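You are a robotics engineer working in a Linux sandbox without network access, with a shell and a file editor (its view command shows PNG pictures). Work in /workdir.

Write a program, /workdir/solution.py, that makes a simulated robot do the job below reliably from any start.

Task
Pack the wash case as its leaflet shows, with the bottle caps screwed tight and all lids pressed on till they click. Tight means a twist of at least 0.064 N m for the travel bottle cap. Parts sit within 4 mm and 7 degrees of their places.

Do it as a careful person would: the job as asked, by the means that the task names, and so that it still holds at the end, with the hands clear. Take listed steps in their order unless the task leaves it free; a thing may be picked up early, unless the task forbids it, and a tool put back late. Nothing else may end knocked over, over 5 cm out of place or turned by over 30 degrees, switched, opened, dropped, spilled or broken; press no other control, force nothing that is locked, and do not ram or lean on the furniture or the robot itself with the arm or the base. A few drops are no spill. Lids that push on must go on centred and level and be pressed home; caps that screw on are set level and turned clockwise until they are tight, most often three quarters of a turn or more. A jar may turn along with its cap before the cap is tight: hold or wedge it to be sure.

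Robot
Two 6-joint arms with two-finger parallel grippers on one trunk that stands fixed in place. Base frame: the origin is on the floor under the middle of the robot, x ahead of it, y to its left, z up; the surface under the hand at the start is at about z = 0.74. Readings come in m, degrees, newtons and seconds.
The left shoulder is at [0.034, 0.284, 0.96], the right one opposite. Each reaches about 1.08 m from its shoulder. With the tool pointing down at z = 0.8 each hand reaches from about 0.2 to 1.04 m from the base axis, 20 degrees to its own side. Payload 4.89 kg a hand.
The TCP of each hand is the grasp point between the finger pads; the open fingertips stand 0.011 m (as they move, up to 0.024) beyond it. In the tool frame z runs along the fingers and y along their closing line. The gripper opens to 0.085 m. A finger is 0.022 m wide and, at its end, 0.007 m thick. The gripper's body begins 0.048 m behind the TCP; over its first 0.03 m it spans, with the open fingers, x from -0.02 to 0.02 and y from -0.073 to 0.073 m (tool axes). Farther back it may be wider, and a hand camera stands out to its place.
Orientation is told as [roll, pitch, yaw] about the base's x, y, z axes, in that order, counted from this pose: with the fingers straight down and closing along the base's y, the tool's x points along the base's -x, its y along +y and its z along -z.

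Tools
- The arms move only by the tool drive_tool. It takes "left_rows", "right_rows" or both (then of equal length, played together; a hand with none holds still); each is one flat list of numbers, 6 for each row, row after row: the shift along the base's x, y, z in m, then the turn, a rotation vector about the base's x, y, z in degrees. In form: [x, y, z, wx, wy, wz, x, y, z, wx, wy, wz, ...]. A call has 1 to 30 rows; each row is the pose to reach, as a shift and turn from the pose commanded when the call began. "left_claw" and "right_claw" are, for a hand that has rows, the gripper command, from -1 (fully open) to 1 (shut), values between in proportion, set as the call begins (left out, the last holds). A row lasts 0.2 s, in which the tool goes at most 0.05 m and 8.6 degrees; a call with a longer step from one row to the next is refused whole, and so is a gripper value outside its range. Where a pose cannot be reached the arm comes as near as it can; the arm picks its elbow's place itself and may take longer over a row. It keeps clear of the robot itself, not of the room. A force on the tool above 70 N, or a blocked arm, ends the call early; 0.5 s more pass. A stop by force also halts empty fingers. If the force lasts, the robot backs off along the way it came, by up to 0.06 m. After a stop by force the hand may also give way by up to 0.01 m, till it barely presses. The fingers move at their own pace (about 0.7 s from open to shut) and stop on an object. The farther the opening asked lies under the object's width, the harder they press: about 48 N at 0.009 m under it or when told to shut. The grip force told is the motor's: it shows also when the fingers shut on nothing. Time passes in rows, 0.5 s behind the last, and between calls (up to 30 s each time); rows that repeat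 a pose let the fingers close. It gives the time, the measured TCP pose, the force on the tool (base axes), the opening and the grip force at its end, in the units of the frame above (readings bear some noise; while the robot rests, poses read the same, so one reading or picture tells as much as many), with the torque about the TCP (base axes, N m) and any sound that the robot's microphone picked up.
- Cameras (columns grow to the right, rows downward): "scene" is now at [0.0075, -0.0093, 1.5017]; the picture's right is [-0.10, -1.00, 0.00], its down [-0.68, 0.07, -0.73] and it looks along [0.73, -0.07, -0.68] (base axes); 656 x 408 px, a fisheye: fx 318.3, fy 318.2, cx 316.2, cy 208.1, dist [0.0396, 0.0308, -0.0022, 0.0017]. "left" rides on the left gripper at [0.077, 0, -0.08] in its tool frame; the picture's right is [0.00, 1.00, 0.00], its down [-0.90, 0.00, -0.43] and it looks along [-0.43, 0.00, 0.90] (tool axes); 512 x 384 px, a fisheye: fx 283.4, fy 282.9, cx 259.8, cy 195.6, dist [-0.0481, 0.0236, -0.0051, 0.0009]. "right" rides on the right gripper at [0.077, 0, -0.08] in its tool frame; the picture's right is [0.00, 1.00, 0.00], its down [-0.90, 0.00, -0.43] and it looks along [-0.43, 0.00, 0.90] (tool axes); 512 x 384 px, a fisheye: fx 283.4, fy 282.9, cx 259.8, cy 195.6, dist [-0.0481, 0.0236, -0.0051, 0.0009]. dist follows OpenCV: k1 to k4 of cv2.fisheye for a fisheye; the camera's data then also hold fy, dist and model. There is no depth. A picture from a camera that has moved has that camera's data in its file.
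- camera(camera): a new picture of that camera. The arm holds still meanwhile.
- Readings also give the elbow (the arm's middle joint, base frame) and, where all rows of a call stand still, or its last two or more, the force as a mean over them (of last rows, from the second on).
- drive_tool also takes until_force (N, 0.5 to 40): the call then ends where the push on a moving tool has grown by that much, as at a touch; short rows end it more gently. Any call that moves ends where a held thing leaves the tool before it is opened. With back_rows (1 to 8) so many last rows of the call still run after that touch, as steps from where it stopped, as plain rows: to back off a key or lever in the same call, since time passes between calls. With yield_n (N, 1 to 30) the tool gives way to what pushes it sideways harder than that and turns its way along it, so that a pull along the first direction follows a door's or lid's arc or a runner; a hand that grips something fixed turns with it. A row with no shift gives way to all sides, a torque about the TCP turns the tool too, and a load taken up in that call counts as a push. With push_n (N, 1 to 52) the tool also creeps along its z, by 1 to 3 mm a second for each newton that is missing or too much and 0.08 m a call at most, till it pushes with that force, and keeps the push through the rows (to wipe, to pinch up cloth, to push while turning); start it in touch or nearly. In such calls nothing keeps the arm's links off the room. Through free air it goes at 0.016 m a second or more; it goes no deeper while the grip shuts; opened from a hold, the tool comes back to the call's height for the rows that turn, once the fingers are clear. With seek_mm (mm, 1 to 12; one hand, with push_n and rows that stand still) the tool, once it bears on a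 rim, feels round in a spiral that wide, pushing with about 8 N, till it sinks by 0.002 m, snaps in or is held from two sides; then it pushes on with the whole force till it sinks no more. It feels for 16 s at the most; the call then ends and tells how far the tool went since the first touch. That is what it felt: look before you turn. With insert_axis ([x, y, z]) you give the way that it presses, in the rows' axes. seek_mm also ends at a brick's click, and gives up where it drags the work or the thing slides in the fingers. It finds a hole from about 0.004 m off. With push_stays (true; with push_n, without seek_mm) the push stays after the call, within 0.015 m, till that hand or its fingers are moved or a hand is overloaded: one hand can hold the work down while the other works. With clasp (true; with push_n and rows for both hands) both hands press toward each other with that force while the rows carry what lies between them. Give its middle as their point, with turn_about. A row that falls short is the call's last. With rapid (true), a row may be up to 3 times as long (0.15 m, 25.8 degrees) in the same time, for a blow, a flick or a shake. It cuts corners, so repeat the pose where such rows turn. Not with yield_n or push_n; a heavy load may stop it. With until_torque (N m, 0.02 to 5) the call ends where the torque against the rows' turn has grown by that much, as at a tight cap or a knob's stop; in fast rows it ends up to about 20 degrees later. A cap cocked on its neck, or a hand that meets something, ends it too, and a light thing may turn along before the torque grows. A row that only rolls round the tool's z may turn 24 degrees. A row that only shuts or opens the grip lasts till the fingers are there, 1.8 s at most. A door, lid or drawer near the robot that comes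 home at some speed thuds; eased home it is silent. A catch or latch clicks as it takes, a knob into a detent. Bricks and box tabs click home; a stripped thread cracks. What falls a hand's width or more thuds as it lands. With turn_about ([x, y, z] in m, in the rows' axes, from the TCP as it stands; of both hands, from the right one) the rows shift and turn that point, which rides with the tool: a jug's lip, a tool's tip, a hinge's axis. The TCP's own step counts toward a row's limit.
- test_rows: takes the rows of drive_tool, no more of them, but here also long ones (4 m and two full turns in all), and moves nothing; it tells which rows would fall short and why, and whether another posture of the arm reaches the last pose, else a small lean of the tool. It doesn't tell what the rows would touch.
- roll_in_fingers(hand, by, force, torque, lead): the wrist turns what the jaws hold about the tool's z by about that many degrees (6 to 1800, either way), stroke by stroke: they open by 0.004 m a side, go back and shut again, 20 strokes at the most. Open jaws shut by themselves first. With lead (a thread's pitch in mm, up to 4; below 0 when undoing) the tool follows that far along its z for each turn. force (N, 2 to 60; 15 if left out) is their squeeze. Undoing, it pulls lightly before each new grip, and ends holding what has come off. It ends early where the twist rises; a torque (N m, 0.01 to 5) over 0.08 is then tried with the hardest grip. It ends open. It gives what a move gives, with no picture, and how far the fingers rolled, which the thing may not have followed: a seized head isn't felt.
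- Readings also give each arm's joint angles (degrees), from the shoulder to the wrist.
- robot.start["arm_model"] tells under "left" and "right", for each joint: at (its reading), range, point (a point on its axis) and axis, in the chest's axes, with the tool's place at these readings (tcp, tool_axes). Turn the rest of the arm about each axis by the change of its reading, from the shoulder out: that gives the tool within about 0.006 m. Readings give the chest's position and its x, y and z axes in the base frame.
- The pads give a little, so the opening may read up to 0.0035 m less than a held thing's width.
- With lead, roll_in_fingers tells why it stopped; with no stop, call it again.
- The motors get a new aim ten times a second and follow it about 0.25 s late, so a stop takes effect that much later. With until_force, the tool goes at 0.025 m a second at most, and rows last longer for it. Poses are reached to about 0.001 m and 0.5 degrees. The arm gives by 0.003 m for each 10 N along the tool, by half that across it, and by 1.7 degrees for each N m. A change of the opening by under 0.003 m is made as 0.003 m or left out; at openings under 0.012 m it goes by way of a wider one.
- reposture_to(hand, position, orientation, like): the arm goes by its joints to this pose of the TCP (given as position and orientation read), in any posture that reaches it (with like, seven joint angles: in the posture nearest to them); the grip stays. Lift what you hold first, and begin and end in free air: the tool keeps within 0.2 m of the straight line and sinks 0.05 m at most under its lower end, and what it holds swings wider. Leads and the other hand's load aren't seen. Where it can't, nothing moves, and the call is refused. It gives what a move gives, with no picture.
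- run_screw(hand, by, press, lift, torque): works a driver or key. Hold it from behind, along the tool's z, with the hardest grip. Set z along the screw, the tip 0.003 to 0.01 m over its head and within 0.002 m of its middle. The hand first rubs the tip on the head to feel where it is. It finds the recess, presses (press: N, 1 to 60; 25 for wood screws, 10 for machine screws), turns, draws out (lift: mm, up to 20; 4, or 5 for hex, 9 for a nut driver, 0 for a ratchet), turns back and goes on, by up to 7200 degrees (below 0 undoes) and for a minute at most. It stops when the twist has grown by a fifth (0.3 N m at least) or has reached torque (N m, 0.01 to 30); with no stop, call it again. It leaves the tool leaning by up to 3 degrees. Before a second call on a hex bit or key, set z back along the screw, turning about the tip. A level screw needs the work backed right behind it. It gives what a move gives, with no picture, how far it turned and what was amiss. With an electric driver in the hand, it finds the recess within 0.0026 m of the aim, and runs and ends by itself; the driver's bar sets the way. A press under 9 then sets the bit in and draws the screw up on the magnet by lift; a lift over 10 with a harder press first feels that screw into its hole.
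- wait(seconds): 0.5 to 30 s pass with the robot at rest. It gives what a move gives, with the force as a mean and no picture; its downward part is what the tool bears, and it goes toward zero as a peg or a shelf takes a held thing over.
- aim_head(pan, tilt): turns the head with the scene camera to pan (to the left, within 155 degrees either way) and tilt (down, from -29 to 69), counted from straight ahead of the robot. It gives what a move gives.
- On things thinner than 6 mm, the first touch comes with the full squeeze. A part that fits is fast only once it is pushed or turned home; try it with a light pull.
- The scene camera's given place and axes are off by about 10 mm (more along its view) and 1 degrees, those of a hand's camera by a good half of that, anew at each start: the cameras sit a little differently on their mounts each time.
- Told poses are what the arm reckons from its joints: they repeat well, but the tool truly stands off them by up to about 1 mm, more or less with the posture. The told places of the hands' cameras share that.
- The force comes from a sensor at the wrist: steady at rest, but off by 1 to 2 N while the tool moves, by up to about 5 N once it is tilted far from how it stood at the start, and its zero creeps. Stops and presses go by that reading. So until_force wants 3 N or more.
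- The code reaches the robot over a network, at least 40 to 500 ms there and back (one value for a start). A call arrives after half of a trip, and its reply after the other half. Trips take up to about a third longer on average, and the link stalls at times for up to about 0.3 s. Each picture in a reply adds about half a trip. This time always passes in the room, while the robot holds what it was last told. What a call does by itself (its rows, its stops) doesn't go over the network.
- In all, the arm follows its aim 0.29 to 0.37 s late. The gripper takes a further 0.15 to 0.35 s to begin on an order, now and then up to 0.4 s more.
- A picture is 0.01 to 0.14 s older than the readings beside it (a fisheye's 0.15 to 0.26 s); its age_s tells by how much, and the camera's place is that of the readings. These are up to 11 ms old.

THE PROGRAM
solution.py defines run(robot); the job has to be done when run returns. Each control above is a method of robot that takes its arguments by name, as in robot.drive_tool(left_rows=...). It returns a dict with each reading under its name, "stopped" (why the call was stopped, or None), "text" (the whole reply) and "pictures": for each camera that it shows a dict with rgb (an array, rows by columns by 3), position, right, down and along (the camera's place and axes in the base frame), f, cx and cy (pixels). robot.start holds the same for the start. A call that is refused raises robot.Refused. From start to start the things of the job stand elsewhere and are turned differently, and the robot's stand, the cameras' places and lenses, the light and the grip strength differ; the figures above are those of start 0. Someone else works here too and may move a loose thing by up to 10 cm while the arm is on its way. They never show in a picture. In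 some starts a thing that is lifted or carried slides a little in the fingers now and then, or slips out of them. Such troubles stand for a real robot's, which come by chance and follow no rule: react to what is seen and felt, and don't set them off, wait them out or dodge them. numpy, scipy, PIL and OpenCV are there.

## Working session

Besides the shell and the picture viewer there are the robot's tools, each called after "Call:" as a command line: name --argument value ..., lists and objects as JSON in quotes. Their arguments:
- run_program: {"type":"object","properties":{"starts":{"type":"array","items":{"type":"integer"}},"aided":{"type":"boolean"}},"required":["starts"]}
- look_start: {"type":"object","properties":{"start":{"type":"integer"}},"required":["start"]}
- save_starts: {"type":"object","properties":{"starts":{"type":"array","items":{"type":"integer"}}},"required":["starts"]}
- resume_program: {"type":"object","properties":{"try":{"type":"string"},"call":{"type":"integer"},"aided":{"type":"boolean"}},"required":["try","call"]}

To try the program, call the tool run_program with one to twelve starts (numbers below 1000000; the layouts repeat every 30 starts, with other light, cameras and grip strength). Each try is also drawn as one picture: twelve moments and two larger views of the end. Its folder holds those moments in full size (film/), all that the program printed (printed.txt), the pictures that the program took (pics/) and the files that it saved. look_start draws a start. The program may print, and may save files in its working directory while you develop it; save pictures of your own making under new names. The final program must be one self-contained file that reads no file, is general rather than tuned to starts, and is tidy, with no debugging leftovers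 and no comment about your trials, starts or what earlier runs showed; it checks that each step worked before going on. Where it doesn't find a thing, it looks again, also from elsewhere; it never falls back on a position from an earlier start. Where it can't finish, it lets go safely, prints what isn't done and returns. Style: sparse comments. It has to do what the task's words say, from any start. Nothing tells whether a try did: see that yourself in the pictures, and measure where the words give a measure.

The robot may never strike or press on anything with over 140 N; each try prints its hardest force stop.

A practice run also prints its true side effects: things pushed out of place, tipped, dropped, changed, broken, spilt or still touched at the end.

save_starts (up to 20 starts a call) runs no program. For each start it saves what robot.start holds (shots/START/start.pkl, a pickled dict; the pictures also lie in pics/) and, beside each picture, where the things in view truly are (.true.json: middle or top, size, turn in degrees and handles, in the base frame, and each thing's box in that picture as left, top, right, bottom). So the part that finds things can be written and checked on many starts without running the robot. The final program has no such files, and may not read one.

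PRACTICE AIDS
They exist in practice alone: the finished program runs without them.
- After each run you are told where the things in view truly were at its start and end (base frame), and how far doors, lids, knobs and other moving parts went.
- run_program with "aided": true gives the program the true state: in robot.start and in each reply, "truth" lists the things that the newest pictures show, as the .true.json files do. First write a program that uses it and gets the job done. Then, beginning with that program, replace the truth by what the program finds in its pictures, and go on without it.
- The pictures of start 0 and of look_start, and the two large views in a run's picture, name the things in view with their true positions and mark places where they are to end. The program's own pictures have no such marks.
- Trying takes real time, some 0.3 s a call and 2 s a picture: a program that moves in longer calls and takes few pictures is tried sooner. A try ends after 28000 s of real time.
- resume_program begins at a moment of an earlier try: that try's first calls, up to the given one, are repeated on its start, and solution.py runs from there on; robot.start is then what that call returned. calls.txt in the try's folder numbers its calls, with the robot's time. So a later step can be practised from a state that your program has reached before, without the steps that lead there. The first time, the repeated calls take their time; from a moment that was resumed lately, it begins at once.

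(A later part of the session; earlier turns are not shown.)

```bash
cd /workdir/dev; cat src/10_base.py src/20_parts.py src/40_arm.py src/55_plan.py
```

```text
"""Packs the wash case as its leaflet shows, guided by the hand cameras and by touch."""
from dataclasses import dataclass, field
from functools import lru_cache

import cv2
import numpy as np
from scipy.ndimage import gaussian_filter, gaussian_filter1d
from scipy.sparse import csgraph, csr_matrix
from scipy.spatial.transform import Rotation

MM = 0.001
TABLE = 0.74
UP = np.array([0.0, 0.0, 1.0])
FINGERS_DOWN = np.diag([-1.0, 1.0, -1.0, 1.0])


class Trouble(Exception):
    """A step did not work out."""


class Moved(Trouble):
    """Things no longer stand as they did when the step was planned."""


class NoWay(Trouble):
    """There is no clear way to a pose; the hand has not set off."""


# ---------------------------------------------------------------- poses

def frame(shift=(0, 0, 0), turn=(0, 0, 0)):
    """Pose from a shift in metres and a rotation vector in degrees."""
    pose = np.eye(4)
    pose[:3, :3] = cv2.Rodrigues(np.radians(np.asarray(turn, float)))[0]
    pose[:3, 3] = shift
    return pose


def upright(x=0.0, y=0.0, z=0.0, yaw=0.0):
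    return frame((x, y, z), (0, 0, yaw))


def tool_pose(position, yaw, pitch=0.0, roll=0.0):
    return upright(*position, yaw) @ frame(turn=(0, pitch, 0)) @ frame(turn=(roll, 0, 0)) @ FINGERS_DOWN


def tool_angles(pose):
    return Rotation.from_matrix((pose @ FINGERS_DOWN)[:3, :3]).as_euler("ZYX", degrees=True)


def shifted(pose, shift):
    change = np.zeros(np.shape(shift)[:-1] + (4, 4))
    change[..., :3, 3] = shift
    return pose + change


def lifted(pose, height):
    return shifted(pose, np.multiply.outer(height, UP))


def backed_off(tool, height):
    """A tool pose lifted without moving along its closing line."""
    closing = tool[..., :3, 1]
    way = UP - closing * closing[..., 2:]
    return shifted(tool, way * height / way[..., 2:])


def nudged(pose, shift, turn):
    """The pose shifted along, and turned in its place about, the base's axes."""
    return frame(pose[:3, 3] + shift, turn) @ shifted(pose, -pose[:3, 3])


def turn_between(a, b):
    return Rotation.from_matrix(b[:3, :3] @ a[:3, :3].T).as_rotvec(degrees=True)


def put(pose, points):
    return points @ np.swapaxes(pose[..., :3, :3], -1, -2) + pose[..., None, :3, 3]


def lowest(pose, points):
    return put(pose, points)[..., 2].min(-1)


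def highest(pose, points):
    return put(pose, points)[..., 2].max(-1)


def yaw_of(pose):
    return np.degrees(np.arctan2(pose[1, 0], pose[0, 0]))


def lean_of(pose):
    return np.degrees(np.arccos(np.clip(pose[2, 2], -1, 1)))


def wrap(angle):
    return (angle + 180) % 360 - 180


def norm(v):
    return np.linalg.norm(v, axis=-1)


def unit(v):
    return v / np.maximum(norm(v), 1e-12)[..., None]


def dot(a, b):
    return (a * b).sum(-1)


inverse = np.linalg.inv
# ---------------------------------------------------------------- the things, in millimetres

CIRCLE = np.array([(np.cos(angle), np.sin(angle)) for angle in (np.arange(40) + 0.5) * np.pi / 20])


class Solid:
    """A rounded box or cylinder; each level is a height and how far the side is set in there."""

    def __init__(self, half_x, half_y, radius, levels, x=0.0, y=0.0):
        corners = np.sign(CIRCLE) * (half_x - radius, half_y - radius) + (x, y)
        self.points = MM * np.vstack([np.c_[corners + (radius - inset) * CIRCLE, np.full(40, z)]
                                      for z, inset in levels])
        low, high = levels[0][0], levels[-1][0]
        self.middle = MM * np.array([x, y, (low + high) / 2])
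        self.core = MM * np.array([half_x - radius, half_y - radius])
        self.radius, self.half_height = MM * radius, MM * (high - low) / 2

    def distance(self, points):
        offset = np.abs(points - self.middle)
        x, y = offset[..., 0] - self.core[0], offset[..., 1] - self.core[1]
        side = np.hypot(np.maximum(x, 0), np.maximum(y, 0)) + np.minimum(np.maximum(x, y), 0) - self.radius
        top = offset[..., 2] - self.half_height
        return np.hypot(np.maximum(side, 0), np.maximum(top, 0)) + np.minimum(np.maximum(side, top), 0)

    def skin(self):
        """Points all over the surface, on the faces as well as at the corners."""
        axes = [np.linspace(-half, half, int(half / 0.01) + 2) for half in (*self.core + self.radius, self.half_height)]
        grid = self.middle + np.stack(np.meshgrid(*axes), -1).reshape(-1, 3)
        return np.vstack([self.points[::2], grid[np.abs(self.distance(grid)) < MM]])

    def ring(self, inset, z):
        half = self.core + self.radius
        round_it = CIRCLE / np.abs(CIRCLE).max(1, keepdims=True) if self.core.any() else CIRCLE
        return np.c_[round_it * (half - inset * MM), np.full(len(CIRCLE), z * MM)]


def cylinder(radius, levels, x=0.0, y=0.0):
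    return Solid(radius, radius, radius, levels, x, y)


@dataclass
class Hold:
    """A way to grip a part: its width there, the height of the fingertips, the way across it."""
    width: float
    tips: float
    yaw: float = 0.0
    aside: float = 0.0
    cost: float = 0.0


@dataclass
class Kind:
    colour: str
    seen: list
    holds: list = field(default_factory=list)
    squeeze: float = 8.0
    headroom: float = 17.0
    oblong: bool = False
    unseen: list = field(default_factory=list)
    holes: list = field(default_factory=list)
    # Two rings (inset, height) with a bright rim or band between them that tells one end from the other.
    mark: tuple = ()

    def __post_init__(self):
        self.solids = self.seen + self.unseen
        self.points = np.vstack([solid.points for solid in self.solids])
        self.skin = np.vstack([solid.skin() for solid in self.solids])
        self.height = self.points[:, 2].max()
        self.radius = norm(self.points[:, :2]).max()

    def distance(self, points):
        return np.min([solid.distance(points) for solid in self.solids], axis=0)


def bottle(colour):
    return Kind(colour, [cylinder(18, [(0, 1), (1, 0), (64, 0), (70, 5)]), cylinder(10.5, [(70, 0), (83, 0)])],
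                [Hold(36, 42), Hold(36, 20, cost=3), Hold(21, 72.5, cost=4)], headroom=12)


def pot(colour):
    return Kind(colour, [cylinder(21, [(0, 1), (1, 0), (20.5, 0)]), cylinder(17.3, [(20, 0), (27.8, 0)])],
                [Hold(42, 11.5)], squeeze=3.5, headroom=12, mark=((0.5, 27.8), (7, 27.8)))


TUBE = Kind("teal", [cylinder(12.6, [(0, 2), (2, 0), (94, 0), (96.8, 1.2), (98, 4)])],
            [Hold(25.5, 56), Hold(25.5, 68, cost=2), Hold(25.5, 36, cost=3), Hold(25.5, 10, cost=6)],
            headroom=22, mark=((0, 56), (0, 65)))
CAP = Kind("white", [cylinder(15, [(0, 0), (19.5, 0), (20.5, 1)])], [Hold(30, 6)], mark=((0.5, 0), (7, 0)))
POT_LID = Kind("white", [cylinder(21, [(0, 0), (15.6, 0), (16.3, 0.7)])], [Hold(42, 3.5)], mark=((0.5, 0), (7, 0)))
DISH = Kind("red", [Solid(40, 28, 5, [(0, 1.4), (1.4, 0), (10, 0)]), Solid(36.8, 24.8, 2, [(10, 0), (18.5, 0)])],
            [Hold(73.5, 11.5, 90, aside, abs(aside) / 30) for aside in (0, -18, 18)]
            + [Hold(80, 3, 90, cost=3), Hold(56, 3, cost=12)],
            oblong=True, mark=((0.5, 18.5), (7, 18.5)))
SOAP = Kind("soap", [Solid(31, 19, 7.5, [(0, 7), (2, 2), (7, 0), (17, 0), (22, 2), (24, 7)])],
            [Hold(62, 11, 90), Hold(38, 11, cost=0.5)], squeeze=4.5, oblong=True)
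DISH_LID = Kind("red", [Solid(39.9, 27.9, 5, [(0, 0.5), (0.5, 0), (17.6, 0), (20.4, 1.2), (21.6, 4)])],
                [Hold(80, 10, 90, aside, cost) for aside, cost in ((0, 0), (-19, 0.6), (19, 0.6), (-22, 5), (22, 5))]
                + [Hold(56, 10, cost=12)],
                oblong=True, mark=((0.5, 0), (7, 0)))
CASE_LID = Kind("navy", [Solid(39.1, 6.4, 1, [(105.3, 0), (114, 0)])]
                + [Solid(4.5, 6.4, 1, [(90, 0), (106, 0)], x) for x in (-34.6, 34.6)],
                [Hold(13.5, 94)], squeeze=14, headroom=22, oblong=True,
                unseen=[Solid(109, 71.5, 8, [(0, 0), (90, 0)])])
CASE = Kind("tray", [Solid(105.2, 67.8, 6, [(25, 0), (34, 0)])], oblong=True,
            unseen=[Solid(109, 71.5, 8, [(0, 0), (25, 0)])],
            holes=[(-74.2, 32.3, 18.7), (-22.1, 32.3, 18.7), (30.1, 32.3, 18.7), (79.4, 32.3, 13.7)])


@dataclass
class Seat:
    """Where a part's foot belongs on its host; how much higher it stands on the rim, and when just set in."""
    x: float
    y: float
    z: float
    rim: float
    loose: float = 0.0
    fasten: str = ""


# The leaflet's steps in their order: name, kind, host, seat.
PACKING = [
    ("shampoo bottle", bottle("pink"), "wash case", Seat(-74.2, 32.3, 8, 26)),
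    ("shower gel bottle", bottle("green"), "wash case", Seat(-22.1, 32.3, 8, 26)),
    ("conditioner bottle", bottle("yellow"), "wash case", Seat(30.1, 32.3, 8, 26)),
    *[(f"{name} bottle's cap", CAP, f"{name} bottle", Seat(0, 0, 70, 13, 5, "screw"))
      for name in ("shampoo", "shower gel", "conditioner")],
    ("toothbrush tube", TUBE, "wash case", Seat(79.4, 32.3, 5, 29)),
    ("day cream pot", pot("orange"), "wash case", Seat(-74.2, -31.1, 25, 9)),
    ("night cream pot", pot("purple"), "wash case", Seat(-19.1, -31.1, 25, 9)),
    *[(f"{name} cream pot's lid", POT_LID, f"{name} cream pot", Seat(0, 0, 22, 6, 1, "press"))
      for name in ("day", "night")],
    ("soap dish", DISH, "wash case", Seat(54.1, -31.1, 26, 8)),
    ("soap", SOAP, "soap dish", Seat(0, 0, 5, 14, 3.5)),
    ("soap dish lid", DISH_LID, "soap dish", Seat(0, 0, 12, 7, 1, "press")),
    ("wash case lid", CASE_LID, "wash case", Seat(0, 0, 24, 10, 1, "press")),
]
# ---------------------------------------------------------------- the arm and the gripper

def tip_reach(opening):
    """How far the fingertips stand beyond the TCP."""
    return np.sqrt(0.0575 ** 2 - (opening / 2 - 0.0055) ** 2) - 0.033


def link(sections, spacing):
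    """Surface points of a bar through sections (half width in x, y from, y to, z), all in mm."""
    sections = np.array(sections, float)
    points = []
    for start, end in zip(sections, sections[1:]):
        for half, inner, outer, z in np.linspace(start, end, int(np.abs(end - start).max() / spacing) + 2):
            points += [(x, y, z) for x in np.linspace(-half, half, int(2 * half / spacing) + 2) for y in (inner, outer)]
    return MM * np.array(points)


@lru_cache(maxsize=None)
def gripper(opening):
    """The gripper's convex pieces as point clouds in the tool frame."""
    pad, tip = opening / 2 / MM, tip_reach(opening) / MM
    elbow = 73 - 0.0021 * (85 - 2 * pad) ** 2
    finger = [link([(11, pad, pad + 7.5, tip), (11, pad, pad + 7.5, tip - 38)], 7),
              link([(7.5, pad + 7, pad + 13, tip - 6), (7.5, pad + 7, pad + 13, tip - 40)], 8),
              link([(18, pad + 2, pad + 14, tip - 38), (16, pad + 1, pad + 31, tip - 45),
                    (15, pad + 18, pad + 33, tip - 54)], 9),
              link([(15, pad + 18, pad + 33, tip - 54), (15, elbow - 18, elbow, tip - 92)], 15),
              link([(20, pad + 1, pad + 15, tip - 44), (20, 6, 21, -75)], 20)]
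    palm = link([(16, -18, 18, -48), (20, -42, 42, -78)], 16)
    return finger + [piece * (1, -1, 1) for piece in finger] + [palm]


# The hand's body, its camera and the block opposite, as spheres in the tool frame.
HAND_SPHERES = MM * np.array([(0, 0, -125, 46), (0, 0, -165, 44), (0, 0, -205, 44), (78, 0, -96, 21),
                              (52, 0, -110, 12), (-42, 0, -92, 21), (-42, 0, -108, 21)])
ARM_RADIUS = 0.062


def grasp(hold, turn, tilt):
    """The tool's pose in the frame of a part that it grips, tilted about the closing line."""
    slant = np.radians(min(abs(tilt), 90))
    height = hold.tips + 10 * np.cos(slant) + 11 * np.sin(slant)
    return (upright(0, hold.aside * MM, height * MM) @ tool_pose((0, 0, 0), hold.yaw + turn, tilt)
            @ frame((0, 0, 10 * MM - tip_reach(hold.width * MM))))


@lru_cache(maxsize=None)
def pad(opening):
    """Points all over the face of one finger, in the tool frame."""
    x, back = np.meshgrid(np.linspace(-11, 11, 15) * MM, np.linspace(0, 36, 25) * MM)
    return np.c_[x.ravel(), np.full(x.size, opening / 2), tip_reach(opening) - back.ravel()]


@dataclass
class Posture:
    """What the arm does for each of some tool poses; the excess tells how far that is beyond its limits."""
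    excess: np.ndarray
    bend: np.ndarray
    wrist: np.ndarray
    yaw: np.ndarray
    joints: np.ndarray


def posture(side, poses):
    axis, across = poses[..., :3, 2], poses[..., :3, 0]
    base = np.array([0.06, 0.42 * side, 0.96])
    outer = poses[..., :3, 3] - 0.2422 * axis
    span = outer - base
    heading = (np.arctan2(span[..., 1], span[..., 0])
               + side * np.arcsin(np.minimum(0.134 / norm(span[..., :2]), 1)))
    ahead = np.stack([np.cos(heading), np.sin(heading), 0 * heading], -1)
    normal = np.cross(UP, ahead)
    middle_axis = unit(np.cross(axis, normal))
    inner = outer - 0.1 * middle_axis
    out, up = dot(inner - base, ahead), inner[..., 2] - base[2]
    bend = np.arccos(np.clip((out ** 2 + up ** 2 - 0.425 ** 2 - 0.392 ** 2) / (2 * 0.425 * 0.392), -1, 1))
    shoulder = np.arctan2(out, up) - np.arctan2(0.392 * np.sin(bend), 0.425 + 0.392 * np.cos(bend))
    elbow = base + 0.425 * (np.sin(shoulder)[..., None] * ahead + np.cos(shoulder)[..., None] * UP)
    forearm_end = inner + 0.134 * side * normal
    wrist = np.degrees(np.arctan2(dot(np.cross(middle_axis, across), axis), -dot(middle_axis, across)))
    yaw = np.degrees(np.arctan2(-across[..., 1], -across[..., 0]))
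    yaw = wrist + np.degrees(heading) + wrap(yaw - wrist - np.degrees(heading))
    bend = np.degrees(bend)
    inwards = side * dot(axis, normal)
    excess = np.max([14 - bend, bend - 135, np.abs(wrist) - 168, 150 * (inwards - 0.74), -150 * (inwards + 0.92)], 0)
    joints = np.stack([outer, inner, forearm_end, (2 * forearm_end + elbow) / 3, elbow], -2)
    return Posture(excess, bend, wrist, yaw, joints)


def spheres(side, poses, opening, load=None, every=1):
    """Middles, for each tool pose, and radii of spheres that stand for the arm, the hand and what it holds."""
    points = np.vstack(gripper(opening) + ([] if load is None else [load]))[::every]
    joints = posture(side, poses).joints
    radii = np.r_[np.zeros(len(points)), HAND_SPHERES[:, 3], np.full(joints.shape[-2], ARM_RADIUS)]
    return np.concatenate([put(poses, np.vstack([points, HAND_SPHERES[:, :3]])), joints], -2), radii
# ---------------------------------------------------------------- choosing hands and grips

# A step is planned with a gap round the fingers; it is given up only if they would cut in by this much.
LEEWAY = -MM
TILTS = sorted(range(-180, 180, 6), key=abs)
YAWS = np.array([upright(yaw=yaw) for yaw in range(0, 360, 10)])


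@dataclass
class Grip:
    """The tool's pose in a part's frame, and the part's pose against a spot on which it is then put down."""
    hold: Hold
    grasp: np.ndarray
    rest: np.ndarray
    cost: float


def wide(hold):
    return min(hold.width + 14, 85) * MM


def ajar(hold):
    return min(hold.width + 4.5, 85) * MM


def turns(kind):
    return YAWS[::18] if kind.oblong else YAWS


def work_cost(hand, poses, opening, load=None, ignore=None, margin=MM):
    """The cost of coming down to each tool pose from above, and of leaving it again."""
    world = hand.job.world
    cost = world.crowding(hand, poses, opening, ignore=ignore, margin=margin)
    fine = np.isfinite(cost)
    high = hand.raised(poses[fine], opening, load)
    cost[fine] += world.crowding(hand, high, opening, ignore=ignore)
    cost[fine] += world.crowding(hand, backed_off(poses[fine], 0.015), opening, ignore=ignore, margin=margin) / 2
    camera_low = np.maximum(-poses[:, 2, 0], 0)
    across_body = np.maximum(-hand.side * poses[:, 1, 3] - 0.1, 0)
    return cost + (camera_low / 0.25) ** 2 + (across_body / 0.2) ** 2


def best_placing(hand, part, opening, local, goals, margin=0.0):
    """The cheapest of the goal poses for a part that sits at `local` in the hand, and its cost."""
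    cost = work_cost(hand, goals @ inverse(local), opening, put(local, part.kind.points[::2]), part, margin)
    # A lying part can best be stood up if its top points at the robot.
    cost += 10 * (norm(goals[:, :2, 2]) + goals[:, 0, 2])
    return goals[cost.argmin()], cost.min()


def grips(part, hold, tilt):
    """The sound grips round a part at a tilt to its axis; beyond 60 degrees it is put down lying, or on its head."""
    quarters = np.sign(tilt) * np.searchsorted((60, 150), abs(tilt))
    fingers = np.vstack(gripper(wide(hold)) + gripper(hold.width * MM))
    for turn in map(yaw_of, turns(part.kind)):
        tool = grasp(hold, turn, tilt)
        roll = abs(np.degrees(np.arcsin((part.pose @ tool)[2, 1])))
        if roll > 35 or lean_of(part.pose @ tool) < 114:
            continue
        rest = frame(turn=90 * quarters * -tool[:3, 1])
        points = put(rest, part.kind.points)
        rest[:3, 3] = np.r_[-(points.min(0) + points.max(0))[:2] / 2, -points[:, 2].min()]
        cost = hold.cost + 30 * abs(quarters) + (roll / 10) ** 2
        for pose, floor in ((rest, 0), (part.pose, max(part.floor, TABLE))):
            tool = inverse(pose) @ backed_off(pose @ tool, max(floor + 2.5 * MM - lowest(pose @ tool, fingers), 0))
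            cost += ((180 - lean_of(pose @ tool)) / 20) ** 2
        gaps = part.kind.distance(put(tool, pad(hold.width * MM)))
        if gaps.min() > -1.2 * MM and (gaps < 0.6 * MM).sum() >= 12:
            yield Grip(hold, tool, rest, cost)


def plan_transfer(hands, part, goals, opening):
    """The best hand and grip to take a part to one of the goals, where the fingers open as `opening` has it."""
    best, least = None, np.inf
    for tilt in TILTS if part.fallen else TILTS[:17]:
        for hold in part.kind.holds:
            options = [grip for grip in grips(part, hold, tilt) if grip.cost < least]
            for hand in hands if options else ():
                costs = work_cost(hand, part.pose @ np.array([grip.grasp for grip in options]), wide(hold))
                costs += [grip.cost + 0.7 * hand.parked for grip in options]
                for index in np.argsort(costs)[:1 + part.kind.oblong]:
                    grip, cost = options[index], costs[index]
                    if cost < least:
                        cost += best_placing(hand, part, opening(hold), inverse(grip.grasp), goals @ grip.rest)[1]
                    if cost < least:
                        best, least = (hand, grip), cost
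    return best


def plan_stroke(hands, cap):
    """A hand, its tilt, and the tool yaws from and to which it can turn the cap in one go."""
    hold = CAP.holds[0]
    best, least = None, np.inf
    for tilt in TILTS[:9]:
        for hand in hands:
            poses = cap.pose @ YAWS[::-1] @ grasp(hold, 0, tilt)
            cost = hand.job.world.crowding(hand, poses, ajar(hold) + 4 * MM, ignore=cap)
            wrists = posture(hand.side, poses).wrist
            for first in np.flatnonzero(work_cost(hand, poses, wide(hold), ignore=cap) < 12):
                order = np.roll(np.arange(len(poses)), -first)
                going = (cost[order[1:]] < 6) & (np.abs(np.diff(wrists[order])) < 40)
                steps = np.argmin(np.r_[going, False])
                total = (tilt / 10) ** 2 + 120 / max(steps, 1) + 0.7 * hand.parked + cost[order[:steps + 1]].mean()
                if steps >= 4 and total < least:
                    best, least = (hand, inverse(cap.pose) @ poses[first], 10 * steps), total
        if least < 6:
            break
    return best


def plan_press(hands, lid):
    """A hand, and its pose with the edge of the shut fingertips on the middle of the lid."""
    best, least = None, np.inf
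    for tilt in TILTS[:17]:
        for hand in hands:
            cost = (tilt / 10) ** 2 + 1.5 * hand.parked
            if cost < least:
                edge = frame((11 * MM * np.sign(tilt), 0, -tip_reach(0)))
                poses = YAWS @ tool_pose((0, 0, lid.kind.height), 0, tilt) @ edge
                cost += work_cost(hand, lid.pose @ poses, 0.0, ignore=lid)
                if cost.min() < least:
                    best, least = (hand, poses[cost.argmin()]), cost.min()
    return best
```

View /workdir/runs/046_start194/film.png

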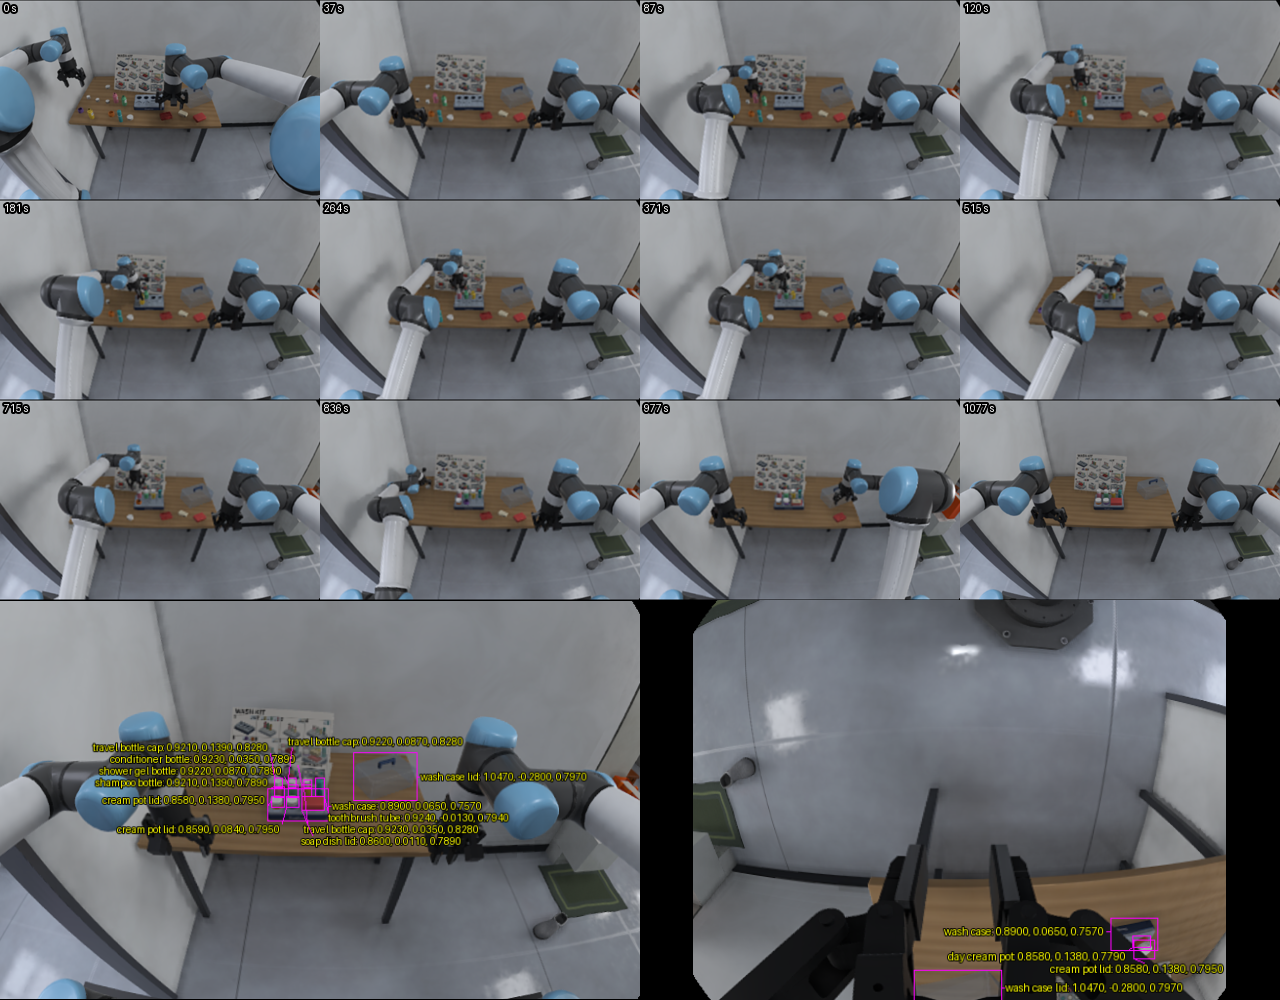

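```bash
cd /workdir/dev; cat t26.py; cat src/60_job.py
```

```text
# planner on layouts with the case shoved
from t11 import *
def free(job,pose):
    w=job.world;pts=put(pose,CASE.skin)
    if w.edge_gap(pts).min()<0.01 or w.room_gap(pts).min()<0.005: return False
    return all(t.distance(pts).min()>0.008 for t in job.parts)
for n in map(int,sys.argv[1:]):
    rng=np.random.default_rng(n)
    job=setup(n);w=job.world;base=job.case.pose
    opts=[]
    for _ in range(200):
        a=rng.uniform(0,2*np.pi);r=rng.uniform(.03,.1);p=shifted(base,(r*np.cos(a),r*np.sin(a),0))@upright(yaw=rng.uniform(-15,15))
        if free(job,p): opts.append(p)
    if not opts: print(n,'no room');continue
    p=min(opts,key=lambda p:w.room_gap(put(p,CASE.skin)+(0,0,.1)).min())
    job.case.set(p);s='';t0=time.time()
    for part in job.parts:
        p2=plan_transfer(job.hands,part,job.homes(part),ajar)
        if p2 is None:
            spots=job.free_spots(part,(w.table@upright(-0.18,-0.1 if part.middle[1]<0 else 0.15))[:3,3])
            q=plan_transfer(job.hands,part,spots,wide)
            if q:
                g,_=best_placing(q[0],part,wide(q[1].hold),inverse(q[1].grasp),spots@q[1].rest);part.set(g)
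                p2=plan_transfer(job.hands,part,job.homes(part),ajar);s+=' staged'
        if p2 is None:s+=f' {part.name}:NONE'
        else:
            s+=f" {p2[0].name[0]}{tool_angles(p2[1].grasp)[1]:.0f}"
            for h in job.hands:h.parked=h is not p2[0]
        part.set(lifted(part.home,part.seat.loose*MM*bool(part.seat.fasten)),part.host)
        if part.seat.fasten=='screw':
            q=plan_stroke(job.hands,part);s+='[NONE]' if q is None else f"[{q[2]}]"
        if part.seat.fasten=='press':
            q=plan_press(job.hands,part);s+='[NONE]' if q is None else ""
        part.set(part.home,part.host)
    print(n,np.round((p-base)[:2,3]*1e3),s.replace('-0','0'),round(time.time()-t0),flush=True)
# ---------------------------------------------------------------- the job

# The twist at which a cap counts as tight, well above the 0.064 N m asked, and the push that holds its bottle.
TIGHT_TWIST, WEDGING_PUSH = 0.095, 20
# Degrees of thread. A tilted hand feels twist that is not there, so only a jam stops the cap short of them.
THREAD, JAM_TWIST = 540, 0.3


class Job:
    def __init__(self, robot):
        self.robot, self.reading = robot, robot.start
        self.sounds = ""
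        things = {"wash case": Thing("wash case", CASE)}
        for name, kind, host, seat in PACKING:
            things[name] = Thing(name, kind, things[host], seat)
        self.case, *self.parts = things.values()
        self.world = World(list(things.values()))
        self.hands = [Hand(self, "right"), Hand(self, "left")]

    def note(self, reading):
        self.reading = reading
        self.sounds += "".join(line for line in reading["text"].splitlines() if "heard" in line)

    # ------------------------------------------------------------ looking

    def view_of(self, hand, target, distance, turn=0, slant=0):
        """A picture of the target, in a list that is empty if the hand cannot get there."""
        pose = hand.viewpoint(target, distance, turn, slant)
        if pose is None:
            return []
        hand.other.park()
        try:
            hand.travel(pose)
        except NoWay:
            return []
        return [hand.picture()]

    def survey(self):
        world, pictures = self.world, self.robot.start["pictures"]
        first = [View(pictures["scene"])] + [View(pictures[hand.name], hand) for hand in self.hands]
        for pan in (0, -45, 45, None):
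            world.table = find_table(first)
            if world.table is not None:
                break
            if pan is None:
                raise Trouble("the table is not in sight")
            self.note(self.robot.aim_head(pan=pan, tilt=40))
            first.append(View(self.robot.camera(camera="scene")["pictures"]["scene"]))
        world.leaflet = find_leaflet(first, world.table)
        views = []
        for hand in self.hands:
            views += self.calibrate(hand, first)
            world.table = find_table(views + first[:len(views) < 8], world.table)
        world.leaflet = find_leaflet(views, world.table)
        world.search(views)

    def calibrate(self, hand, first):
        """Finds how the hand's camera sits on its mount, from pictures of the case; gives them."""
        world, case = self.world, self.case
        spots = [(-0.1, 0.3), (0.08, 0.3)] if hand.side > 0 else [(0.03, -0.2), (-0.1, -0.33)]
        for attempt in range(4):
            hand.mount, hand.calibrated = hand.told_mount, False
            far = [view for x, y in spots for view in self.view_of(hand, (world.table @ upright(x, y))[:3, 3], 0.33)]
            guesses = world.candidates(CASE, far if attempt else first + far, 1) or [world.table]
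            near = self.view_of(hand, guesses[0][:3, 3] + CASE.height * UP, 0.31)
            guesses = [guess @ turn for guess in near and world.candidates(CASE, near, 1) for turn in turns(CASE)]
            fits = [world.measure(case, near, np.array([15, 15, 6, 1, 1, 6]), guess, reach=10) for guess in guesses]
            if not any(found.sure for found in fits):
                continue
            pose = max(fits, key=lambda found: found.matched).pose
            pose = upright(*pose[:2, 3], TABLE, yaw_of(pose))
            for turn in (-100, 0, 100):
                near += self.view_of(hand, pose[:3, 3] + CASE.height * UP, 0.21, turn)
            for views, reach in ((near, 24), (near + far, 8)):
                masks = [world.fingers(view) for view in views]
                pose = fit(CASE, pose, views, masks, ROUGHLY, reach=reach, calibrate=True).pose
                hand.calibrated = True
            checks = [world.measure(case, [view], FIXED, pose, reach=2) for view in near]
            if len(near) >= 3 and all(check.sure for check in checks):
                return far + near
        raise Trouble(f"the {hand.name} camera does not find the wash case")

    def hand_for(self, target):
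        return max(self.hands, key=lambda hand: 9 * bool(hand.load) + hand.side * target[1] - 0.15 * hand.parked)

    def lookouts(self):
        return put(self.world.table, np.array([(-0.14, 0.33, 0), (0.1, 0.35, 0), (-0.14, 0, 0),
                                               (-0.14, -0.33, 0), (0.1, -0.33, 0)]))

    def find(self, *wanted):
        """Looks round for things that are missing: the wanted ones, and those not looked for yet."""
        for thing in wanted:
            thing.sought = False
        for _ in self.world.things:
            thing = next((thing for thing in self.world.missing() if not thing.sought), None)
            if thing is None:
                break
            if not thing.fallen:
                self.find_upright(thing)
            if thing.local is None and thing is not self.case:
                thing.fallen = True
                self.find_fallen(thing)
            thing.sought = True
        for thing in wanted:
            if thing.pose is None:
                raise Trouble(f"the {thing.name} is not to be found")

    def find_upright(self, thing):
        spots = [(thing.last_seen, 0.3, 0)] * (thing.last_seen is not None)
        spots += [(target, distance, turn) for distance, turn in ((0.3, 0), (0.25, 110)) for target in self.lookouts()]
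        for target, distance, turn in spots:
            for view in self.view_of(self.hand_for(target), target, distance, turn):
                self.world.observe(view)
            if thing.local is not None:
                return

    def find_fallen(self, part):
        """Looks from several sides for a part that may lie any way round, on the table or on other things."""
        def views_round(target, distance):
            hand = self.hand_for(target)
            return [view for turn, slant in ((-75, 27), (0, 27), (0, 0), (75, 27))
                    for view in self.view_of(hand, target, distance, turn, slant)]

        def points():
            if part.last_seen is not None:
                yield part.last_seen
            for target in [part.last_seen] * (part.last_seen is not None) + list(self.lookouts()):
                yield from self.world.sightings(part.kind, views_round(target, 0.33))

        for point in points():
            views = views_round(point, 0.22)
            if self.world.landed_home(part, views) or self.world.recognise(part, views, point):
                self.world.observe(min(views, key=lambda view: view.pose[2, 2]))
                return

    def look(self, hand, *wanted, within=0.012):
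        """Takes a picture and updates what it shows; a wanted thing must still be about where it was."""
        before = [put(thing.pose, thing.kind.points) for thing in wanted]
        view = hand.picture()
        if hand.load:
            self.follow_slide(hand, view)
        self.world.observe(view, wanted)
        for thing, points in zip(wanted, before):
            sight = unit(points - view.pose[:3, 3])
            if thing.pose is None or norm(np.cross(put(thing.pose, thing.kind.points) - points, sight)).max() > within:
                raise Moved(f"the {thing.name} has moved")
        return view

    def follow_slide(self, hand, view):
        """Keeps track of how the held part sits in the fingers."""
        def share(local):
            return self.world.measure(part, [view], FIXED, hand.pose @ local, reach=2, lenient=True).share

        part = hand.load
        slid = part.imprint.follow(view, part.local)
        if slid is not None:
            part.local = max(part.local, slid, key=share)
        shape = view.cover([put(part.pose, solid.points) for solid in part.kind.seen]) > self.world.fingers(view)
        filled = view.where(part.kind.colour)[shape].sum() > 0.5 * shape.sum()
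        if not part.fallen and not filled and share(part.local) < 0.3:
            part.fallen = True
            raise Moved(f"the {part.name} has shifted in the fingers")

    def refine(self, thing, view):
        """Measures a thing in its place more closely; tells how well it matched."""
        found = self.world.measure(thing, [view], SEATED, reach=4)
        if found.sure and thing.host:
            thing.set(found.update(thing.pose), thing.parent)
        return found

    # ------------------------------------------------------------ carrying

    def homes(self, part):
        return lifted(part.home @ turns(part.kind), (part.seat.loose + 1) * MM)

    def free_spots(self, part, around):
        """Poses on the table, near a point, at which the part is clear of everything, whichever way it lies."""
        world = self.world
        size = max(part.kind.radius, part.kind.height / 2)
        grid = plan_grid(world.table, TABLE_SIZE, 0.025, TABLE).reshape(-1, 3)
        gap = np.minimum(world.room_gap(grid), world.edge_gap(grid) - 0.02)
        for thing in world.standing():
            shadow = put(thing.pose, thing.kind.skin[::3])[:, :2]
            gap = np.minimum(gap, norm(grid[:, None, :2] - shadow).min(1))
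        cost, spots = norm(grid - around) - 2 * np.minimum(gap, 0.1) + np.where(gap > size + 0.025, 0, 9 - gap), []
        while len(spots) < 8 and (cost.min() < 8 or not spots):
            spots.append(grid[cost.argmin()])
            cost[norm(grid - spots[-1]) < 0.06] = np.inf
        return np.array([upright(*spot) @ turn for spot in spots for turn in YAWS[::3]])

    def pick(self, part, hand, grip):
        hold = grip.hold
        hand.other.park()
        low = part.pose @ grip.grasp
        above = highest(part.pose, part.kind.points) + 0.012 - lowest(low, np.vstack(gripper(wide(hold))))
        hand.travel(hand.raised(backed_off(low, above), wide(hold)), wide(hold))
        for height in (above, 0):
            self.look(hand, part)
            low = part.pose @ grip.grasp
            if np.isinf(work_cost(hand, low[None], wide(hold), margin=LEEWAY)[0]):
                raise Moved(f"something stands in the way of the {part.name}")
            start = backed_off(low, above)
            hand.go(lifted(start, hand.aim[2, 3] - start[2, 3]))
            if not hand.go(backed_off(low, height), 0.005, rest=2, until_force=7):
                part.lose()
                raise Trouble(f"the fingers met something beside the {part.name}")
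        pose = part.pose
        self.look(hand, part, within=0.005)
        part.set(pose, part.parent)
        part.last_seen, part.rest, part.turned = part.middle, grip.rest, 0.0
        hand.grip((hold.width - part.kind.squeeze) * MM, free=False)
        if not hand.holds(hold) or not self.take_over(hand, part, hold):
            hand.grip(wide(hold))
            part.lose()
            raise Trouble(f"the fingers did not take the {part.name} as meant")

    def take_over(self, hand, part, hold):
        """Measures how the part sits in the shut fingers; tells whether that is about as planned."""
        view = hand.picture()
        closing, across = hand.pose[:3, 1], unit(hand.pose[:3, 0] * (1, 1, 0))
        held = put(part.pose, np.array([[0, 0, (hold.tips + 5) * MM]]))[0]
        part.set(shifted(part.pose, closing * dot(hand.pose[:3, 3] - held, closing)), part.parent)
        found = self.world.measure(part, [view], GRIPPED, reach=5)
        fits = [self.world.measure(part, [view], GRIPPED, shifted(part.pose, off * across), reach=5, lenient=True)
                for off in np.arange(-42, 43, 3) * MM]
        far = [other.matched for other in fits if norm(other.pose[:3, 3] - part.pose[:3, 3]) > 7 * MM]
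        part.doubted = not part.doubted and max(far) > 1.2 * found.matched + 4
        if part.doubted:
            return False
        part.hold = hold
        part.set(found.pose if found.share > 0.4 else part.pose, hand)
        part.imprint = Imprint(part, view, self.world.fingers(view))
        return True

    def set_down(self, hand, spots):
        """Puts the held part on the best of the spots or, if the hand can reach none, on whatever is below."""
        part = hand.load
        goal, cost = best_placing(hand, part, wide(part.hold), part.local, spots @ part.rest, LEEWAY)
        if np.isinf(cost):
            goal, part.fallen = lifted(part.pose, TABLE - lowest(part.pose, part.kind.points)), True
        hand.travel(lifted(goal @ inverse(part.local), part.kind.headroom * MM))
        self.look(hand)
        hand.go(lifted(goal @ inverse(part.local), -0.006), 0.0015, free=False, until_force=5)
        part.fallen |= abs(part.pose[2, 3] - goal[2, 3]) > 5 * MM
        part.set(goal)
        hand.grip(wide(part.hold), free=False)
        hand.rise(rest=2)
        if part.fallen:
            part.lose()
        else:
            self.look(hand)

    def place(self, hand):
        """Sets the held part into its place; where it lands on a rim, tries beside, or with a corner first."""
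        part = hand.load
        seat, centring = part.seat, Centring(part)
        if self.case.pose is None:
            self.find(self.case)
        goal, cost = best_placing(hand, part, ajar(part.hold), part.local, self.homes(part), LEEWAY)
        if np.isinf(cost):
            raise Trouble(f"the {part.name} cannot be put in as it is held")
        turn = upright(yaw=yaw_of(inverse(part.home) @ goal))

        def tool_at(offset):
            return part.home @ turn @ offset @ inverse(part.local)

        def crowding(offsets):
            return self.world.crowding(hand, tool_at(offsets), hand.opening, margin=LEEWAY).sum()

        straight = np.array([upright(z=height * MM) for height in (seat.rim + 2.5, seat.rim - 3.5, seat.loose - 6.5)])
        hand.travel(tool_at(lifted(straight[0], (part.kind.headroom - 2) * MM)))
        corners = sorted((way for way in corner_ways(part) if np.isfinite(crowding(way[:-1]))), key=crowding)
        for attempt in range(12):
            self.refine(part.host, self.look(hand, self.case))
            if corners and attempt % 3:
                corners.append(corners.pop(0))
                self.lower(hand, tool_at(corners[-1]))
            else:
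                felt = self.lower(hand, shifted(tool_at(straight), centring.best))
                centring.blocked(felt, part.home[2, 3] + seat.rim * MM - hand.pose[2, 3],
                                 part.pose[:3, 3] - hand.pose[:3, 3])
            height = (part.pose[2, 3] - part.home[2, 3]) / MM
            if not seat.loose - 5 < height < seat.rim + 6:
                break
            if height < seat.loose + max(2.2, (seat.rim - seat.loose) / 3):
                part.set(part.set_in @ turn, part.host)
                hand.grip(ajar(part.hold), free=False)
                return
            hand.go(lifted(hand.aim, 0.016), 0.005, rest=1)
        raise Trouble(f"the {part.name} does not go in")

    def lower(self, hand, way):
        """Takes the held part past a rim and, if nothing bears it there, on down; gives what it felt at the rim."""
        entry, *passing, bottom = way
        hand.go(lifted(entry, max(hand.aim[2, 3] - entry[2, 3], 6 * MM)))
        if not hand.go(lifted(entry, 1.5 * MM), 0.005, rest=2, until_force=6):
            return np.zeros(6)
        hand.go(entry, rest=1)
        free = hand.wrench
        for pose in passing:
            hand.go(pose, 0.0015, rest=3, free=False)
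        felt = hand.wrench - free
        if felt[2] < 3.5:
            hand.go(bottom, 0.0015, rest=1, free=False, until_force=5)
        return felt

    def fetch(self, part):
        """Takes a part in the hand and grip with which it can be put into its place."""
        plan = None if part.fallen else plan_transfer(self.hands, part, self.homes(part), ajar)
        if plan is None:
            self.stage(part)
        hand, grip = plan
        # In the hand the part will hide its place, so that is measured first, from where the hand will be.
        goal, _ = best_placing(hand, part, ajar(grip.hold), inverse(grip.grasp), self.homes(part))
        hand.other.park()
        hand.travel(hand.raised(goal @ grip.grasp, wide(grip.hold)), wide(grip.hold))
        self.refine(part.host, self.look(hand, self.case, part))
        self.pick(part, hand, grip)

    def bring(self, part):
        if part.fallen and part.parent in self.hands:
            self.set_down(part.parent, self.free_spots(part, part.last_seen))
            raise Moved(f"the {part.name} is to be gripped anew")
        if part.parent not in self.hands:
            self.fetch(part)
        hand = part.parent
        try:
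            self.place(hand)
        except Trouble as trouble:
            if hand.load and not isinstance(trouble, Moved):
                self.set_down(hand, self.free_spots(part, part.last_seen))
            raise
        hand.rise(rest=2)
        if not (self.refine(part, self.look(hand, self.case)).sure
                or any(self.refine(part, view).sure for view in self.view_of(hand, part.middle, 0.2, 40))):
            part.lose()
            raise Trouble(f"the {part.name} is not in its place")

    def stage(self, part):
        """Puts a part where both hands reach it well, and a fallen one nearer to upright, to be taken from there."""
        spots = self.free_spots(part, (self.world.table @ upright(-0.18, -0.1 if part.middle[1] < 0 else 0.15))[:3, 3])
        plan = plan_transfer(self.hands, part, spots, wide)
        if plan is None:
            part.lose()
            raise Trouble(f"the {part.name} cannot be gripped where it is")
        self.pick(part, *plan)
        self.set_down(plan[0], spots)
        raise Moved(f"the {part.name} is to be gripped anew")

    # ------------------------------------------------------------ fastening

    def screw(self, cap):
        """Runs the cap down its thread, pressing to wedge the bottle, and on till the twist stops it twice running."""
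        plan = plan_stroke(self.hands, cap)
        if plan is None:
            raise Trouble(f"no hand can turn the {cap.name}")
        hand, grip, span = plan
        hold = CAP.holds[0]
        hand.other.park()
        hand.travel(hand.raised(cap.pose @ grip, wide(hold)), wide(hold))
        if not (self.refine(cap, self.look(hand, self.case)).sure
                and hand.go(cap.pose @ grip, 0.005, rest=2, until_force=7)):
            cap.lose()
            raise Trouble(f"the {cap.name} does not sit level on its neck")

        def turning(by):
            held = inverse(cap.pose) @ hand.aim
            return [cap.pose @ upright(yaw=-angle) @ held for angle in np.linspace(0, by, int(abs(by) / 8) + 2)[1:]]

        stops = 0
        while cap.turned < 3 * THREAD:
            hand.grip(0.0, free=False)
            if not hand.holds(hold):
                hand.grip(wide(hold))
                cap.lose()
                raise Trouble(f"the fingers missed the {cap.name}")
            first, angle = hand.pose, 0
            while angle < span - 15 and stops < 2:
                left = THREAD - cap.turned - angle
                by, twist = (min(span - angle, left + 8), JAM_TWIST) if left > 0 else (span - angle, TIGHT_TWIST)
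                hand.push(WEDGING_PUSH)
                stops = 0 if hand.push(WEDGING_PUSH, turning(by), until_torque=twist) else stops + 1
                angle = (10 - yaw_of(hand.pose @ inverse(first))) % 360 - 10
            cap.turned += angle
            hand.push(1)
            cap.set(lifted(cap.pose, hand.pose[2, 3] - first[2, 3]), cap.parent)
            hand.grip(ajar(hold) + 4 * MM)
            left = max(THREAD - cap.turned, 0)
            if cap.pose[2, 3] - cap.home[2, 3] > (cap.seat.loose * left / THREAD + 2.2) * MM or stops == 2 and left:
                cap.lose()
                raise Trouble(f"the {cap.name} binds before it is down")
            if stops == 2:
                cap.set(cap.home, cap.parent)
                return
            hand.drive(turning(-angle))
            hand.go(cap.pose @ grip, rest=2)
        raise Trouble(f"the {cap.name} does not get tight")

    def press(self, lid):
        """Presses the lid's middle with the shut fingers, harder each time, till it clicks."""
        plan = plan_press(self.hands, lid)
        if plan is None:
            raise Trouble(f"no hand can press the {lid.name}")
        hand, touch = plan
        hand.other.park()
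        hand.travel(hand.raised(lid.pose @ touch, 0.0), 0.0)
        self.look(hand, self.case)
        if hand.go(lifted(lid.pose @ touch, 0.006), 0.005, until_force=6):
            hand.go(lifted(lid.pose @ touch, -0.006), 0.0015, free=False, until_force=5)
        height = hand.pose[2, 3] - (lid.pose @ touch)[2, 3]
        for force in (20, 32, 43, 52, 52):
            if "snap" not in self.sounds and height < 3.5 * MM:
                hand.push(force)
                height = hand.pose[2, 3] - (lid.pose @ touch)[2, 3]
        hand.go(lifted(hand.aim, 0.035), 0.01)
        if "snap" not in self.sounds or height > 2.5 * MM:
            print(f"the {lid.name} does not click home; taking it off again")
            lid.set(lifted(lid.pose, max(height, 0)), lid.host)
            self.stage(lid)
        lid.set(lifted(lid.pose, lid.home[2, 3] - lid.pose[2, 3]), lid.host)

    # ------------------------------------------------------------ the whole

    def pack(self, part):
        """Brings and fastens a part, starting over after any trouble that has not come up too often yet."""
        troubles = []
        while not part.done:
            try:
                if part.parent not in self.hands:
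                    self.find(self.case, part)
                if part.fallen or part.parent is not part.host:
                    self.sounds = ""
                    self.bring(part)
                if part.seat.fasten:
                    (self.screw if part.seat.fasten == "screw" else self.press)(part)
                    part.recentre()
                part.done = True
            except (Trouble, self.robot.Refused) as trouble:
                troubles.append(str(trouble))
                if troubles.count(troubles[-1]) > 5 or len(troubles) > 20:
                    raise
                print(f"{trouble}; trying again")

    def finish(self):
        """Puts down whatever is still held, and takes the hands out of the way."""
        for hand in sorted(self.hands, key=lambda hand: hand.parked):
            try:
                if hand.load:
                    self.set_down(hand, self.free_spots(hand.load, hand.load.last_seen))
                elif hand.opening > 5 * MM and hand.read("grasp_force") > 6:
                    hand.grip(hand.opening + 8 * MM)
                hand.park()
            except (Trouble, self.robot.Refused) as trouble:
                print(trouble)


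def corner_ways(part):
    """For each corner of an oblong part, its poses against its place as it goes in with that corner first.

    The corner dips past the rim with room to spare and is drawn up against it; then the part is levelled.
    """
    seat, half = part.seat, part.kind.points[:, :2].max(0)
    spare = 1 if seat.fasten else -1
    steps = ((seat.rim + 2.5, 2.5, 4.5), (seat.rim - 2.5, 2.5, 4.5), (seat.rim - 2.5, -1.3, 4.5),
             (seat.rim - 3.5, -1.3, 0), (seat.loose - 3.5, -0.9, 0))
    for signs in np.array([(1, 1), (-1, -1), (1, -1), (-1, 1)] * part.kind.oblong):
        corner, tip = np.r_[signs * half, 0], np.degrees(np.cross(UP, np.r_[signs / (2 * half), 0]))
        yield np.array([frame(corner + MM * np.r_[signs * spare * out, height], MM * rise * tip) @ frame(-corner)
                        for height, out, rise in steps])


class Centring:
    """Where a part's place is likeliest to be, against where it was seen, given the tries that met a rim."""

    def __init__(self, part):
        steps = np.arange(-3, 3.1, 0.25) * MM
        self.offsets = np.stack(np.meshgrid(steps, steps, [0.0]), -1).reshape(-1, 3)
        self.belief = (1 + (norm(self.offsets) / (0.8 * MM)) ** 2) ** -2.0
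        self.covers = bool(part.seat.fasten)

    @property
    def best(self):
        return self.offsets[self.belief.argmax()]

    def blocked(self, wrench, rim_height, foot):
        force, torque = wrench[:3], wrench[3:]
        away = self.offsets - self.best
        self.belief *= 1 - 0.92 * np.exp(-(norm(away) / (0.75 * MM)) ** 4)
        if force[2] > 3:
            contact = (np.array([-torque[1], torque[0]]) + rim_height * force[:2]) / force[2] - foot[:2]
            towards = contact / max(norm(contact), 0.012) * (1 if self.covers else -1)
            self.belief *= 1 + 0.75 * unit(away[:, :2]) @ towards


def run(robot):
    job = Job(robot)
    try:
        job.survey()
        for part in job.parts:
            job.pack(part)
    except Exception as trouble:
        print(f"Stopped: {trouble}.")
    if job.world.leaflet is not None:
        job.finish()
    left = [part.name for part in job.parts if not part.done]
    print("Not done: " + ", ".join(left) + "." if left else "The wash case is packed and shut.")
```

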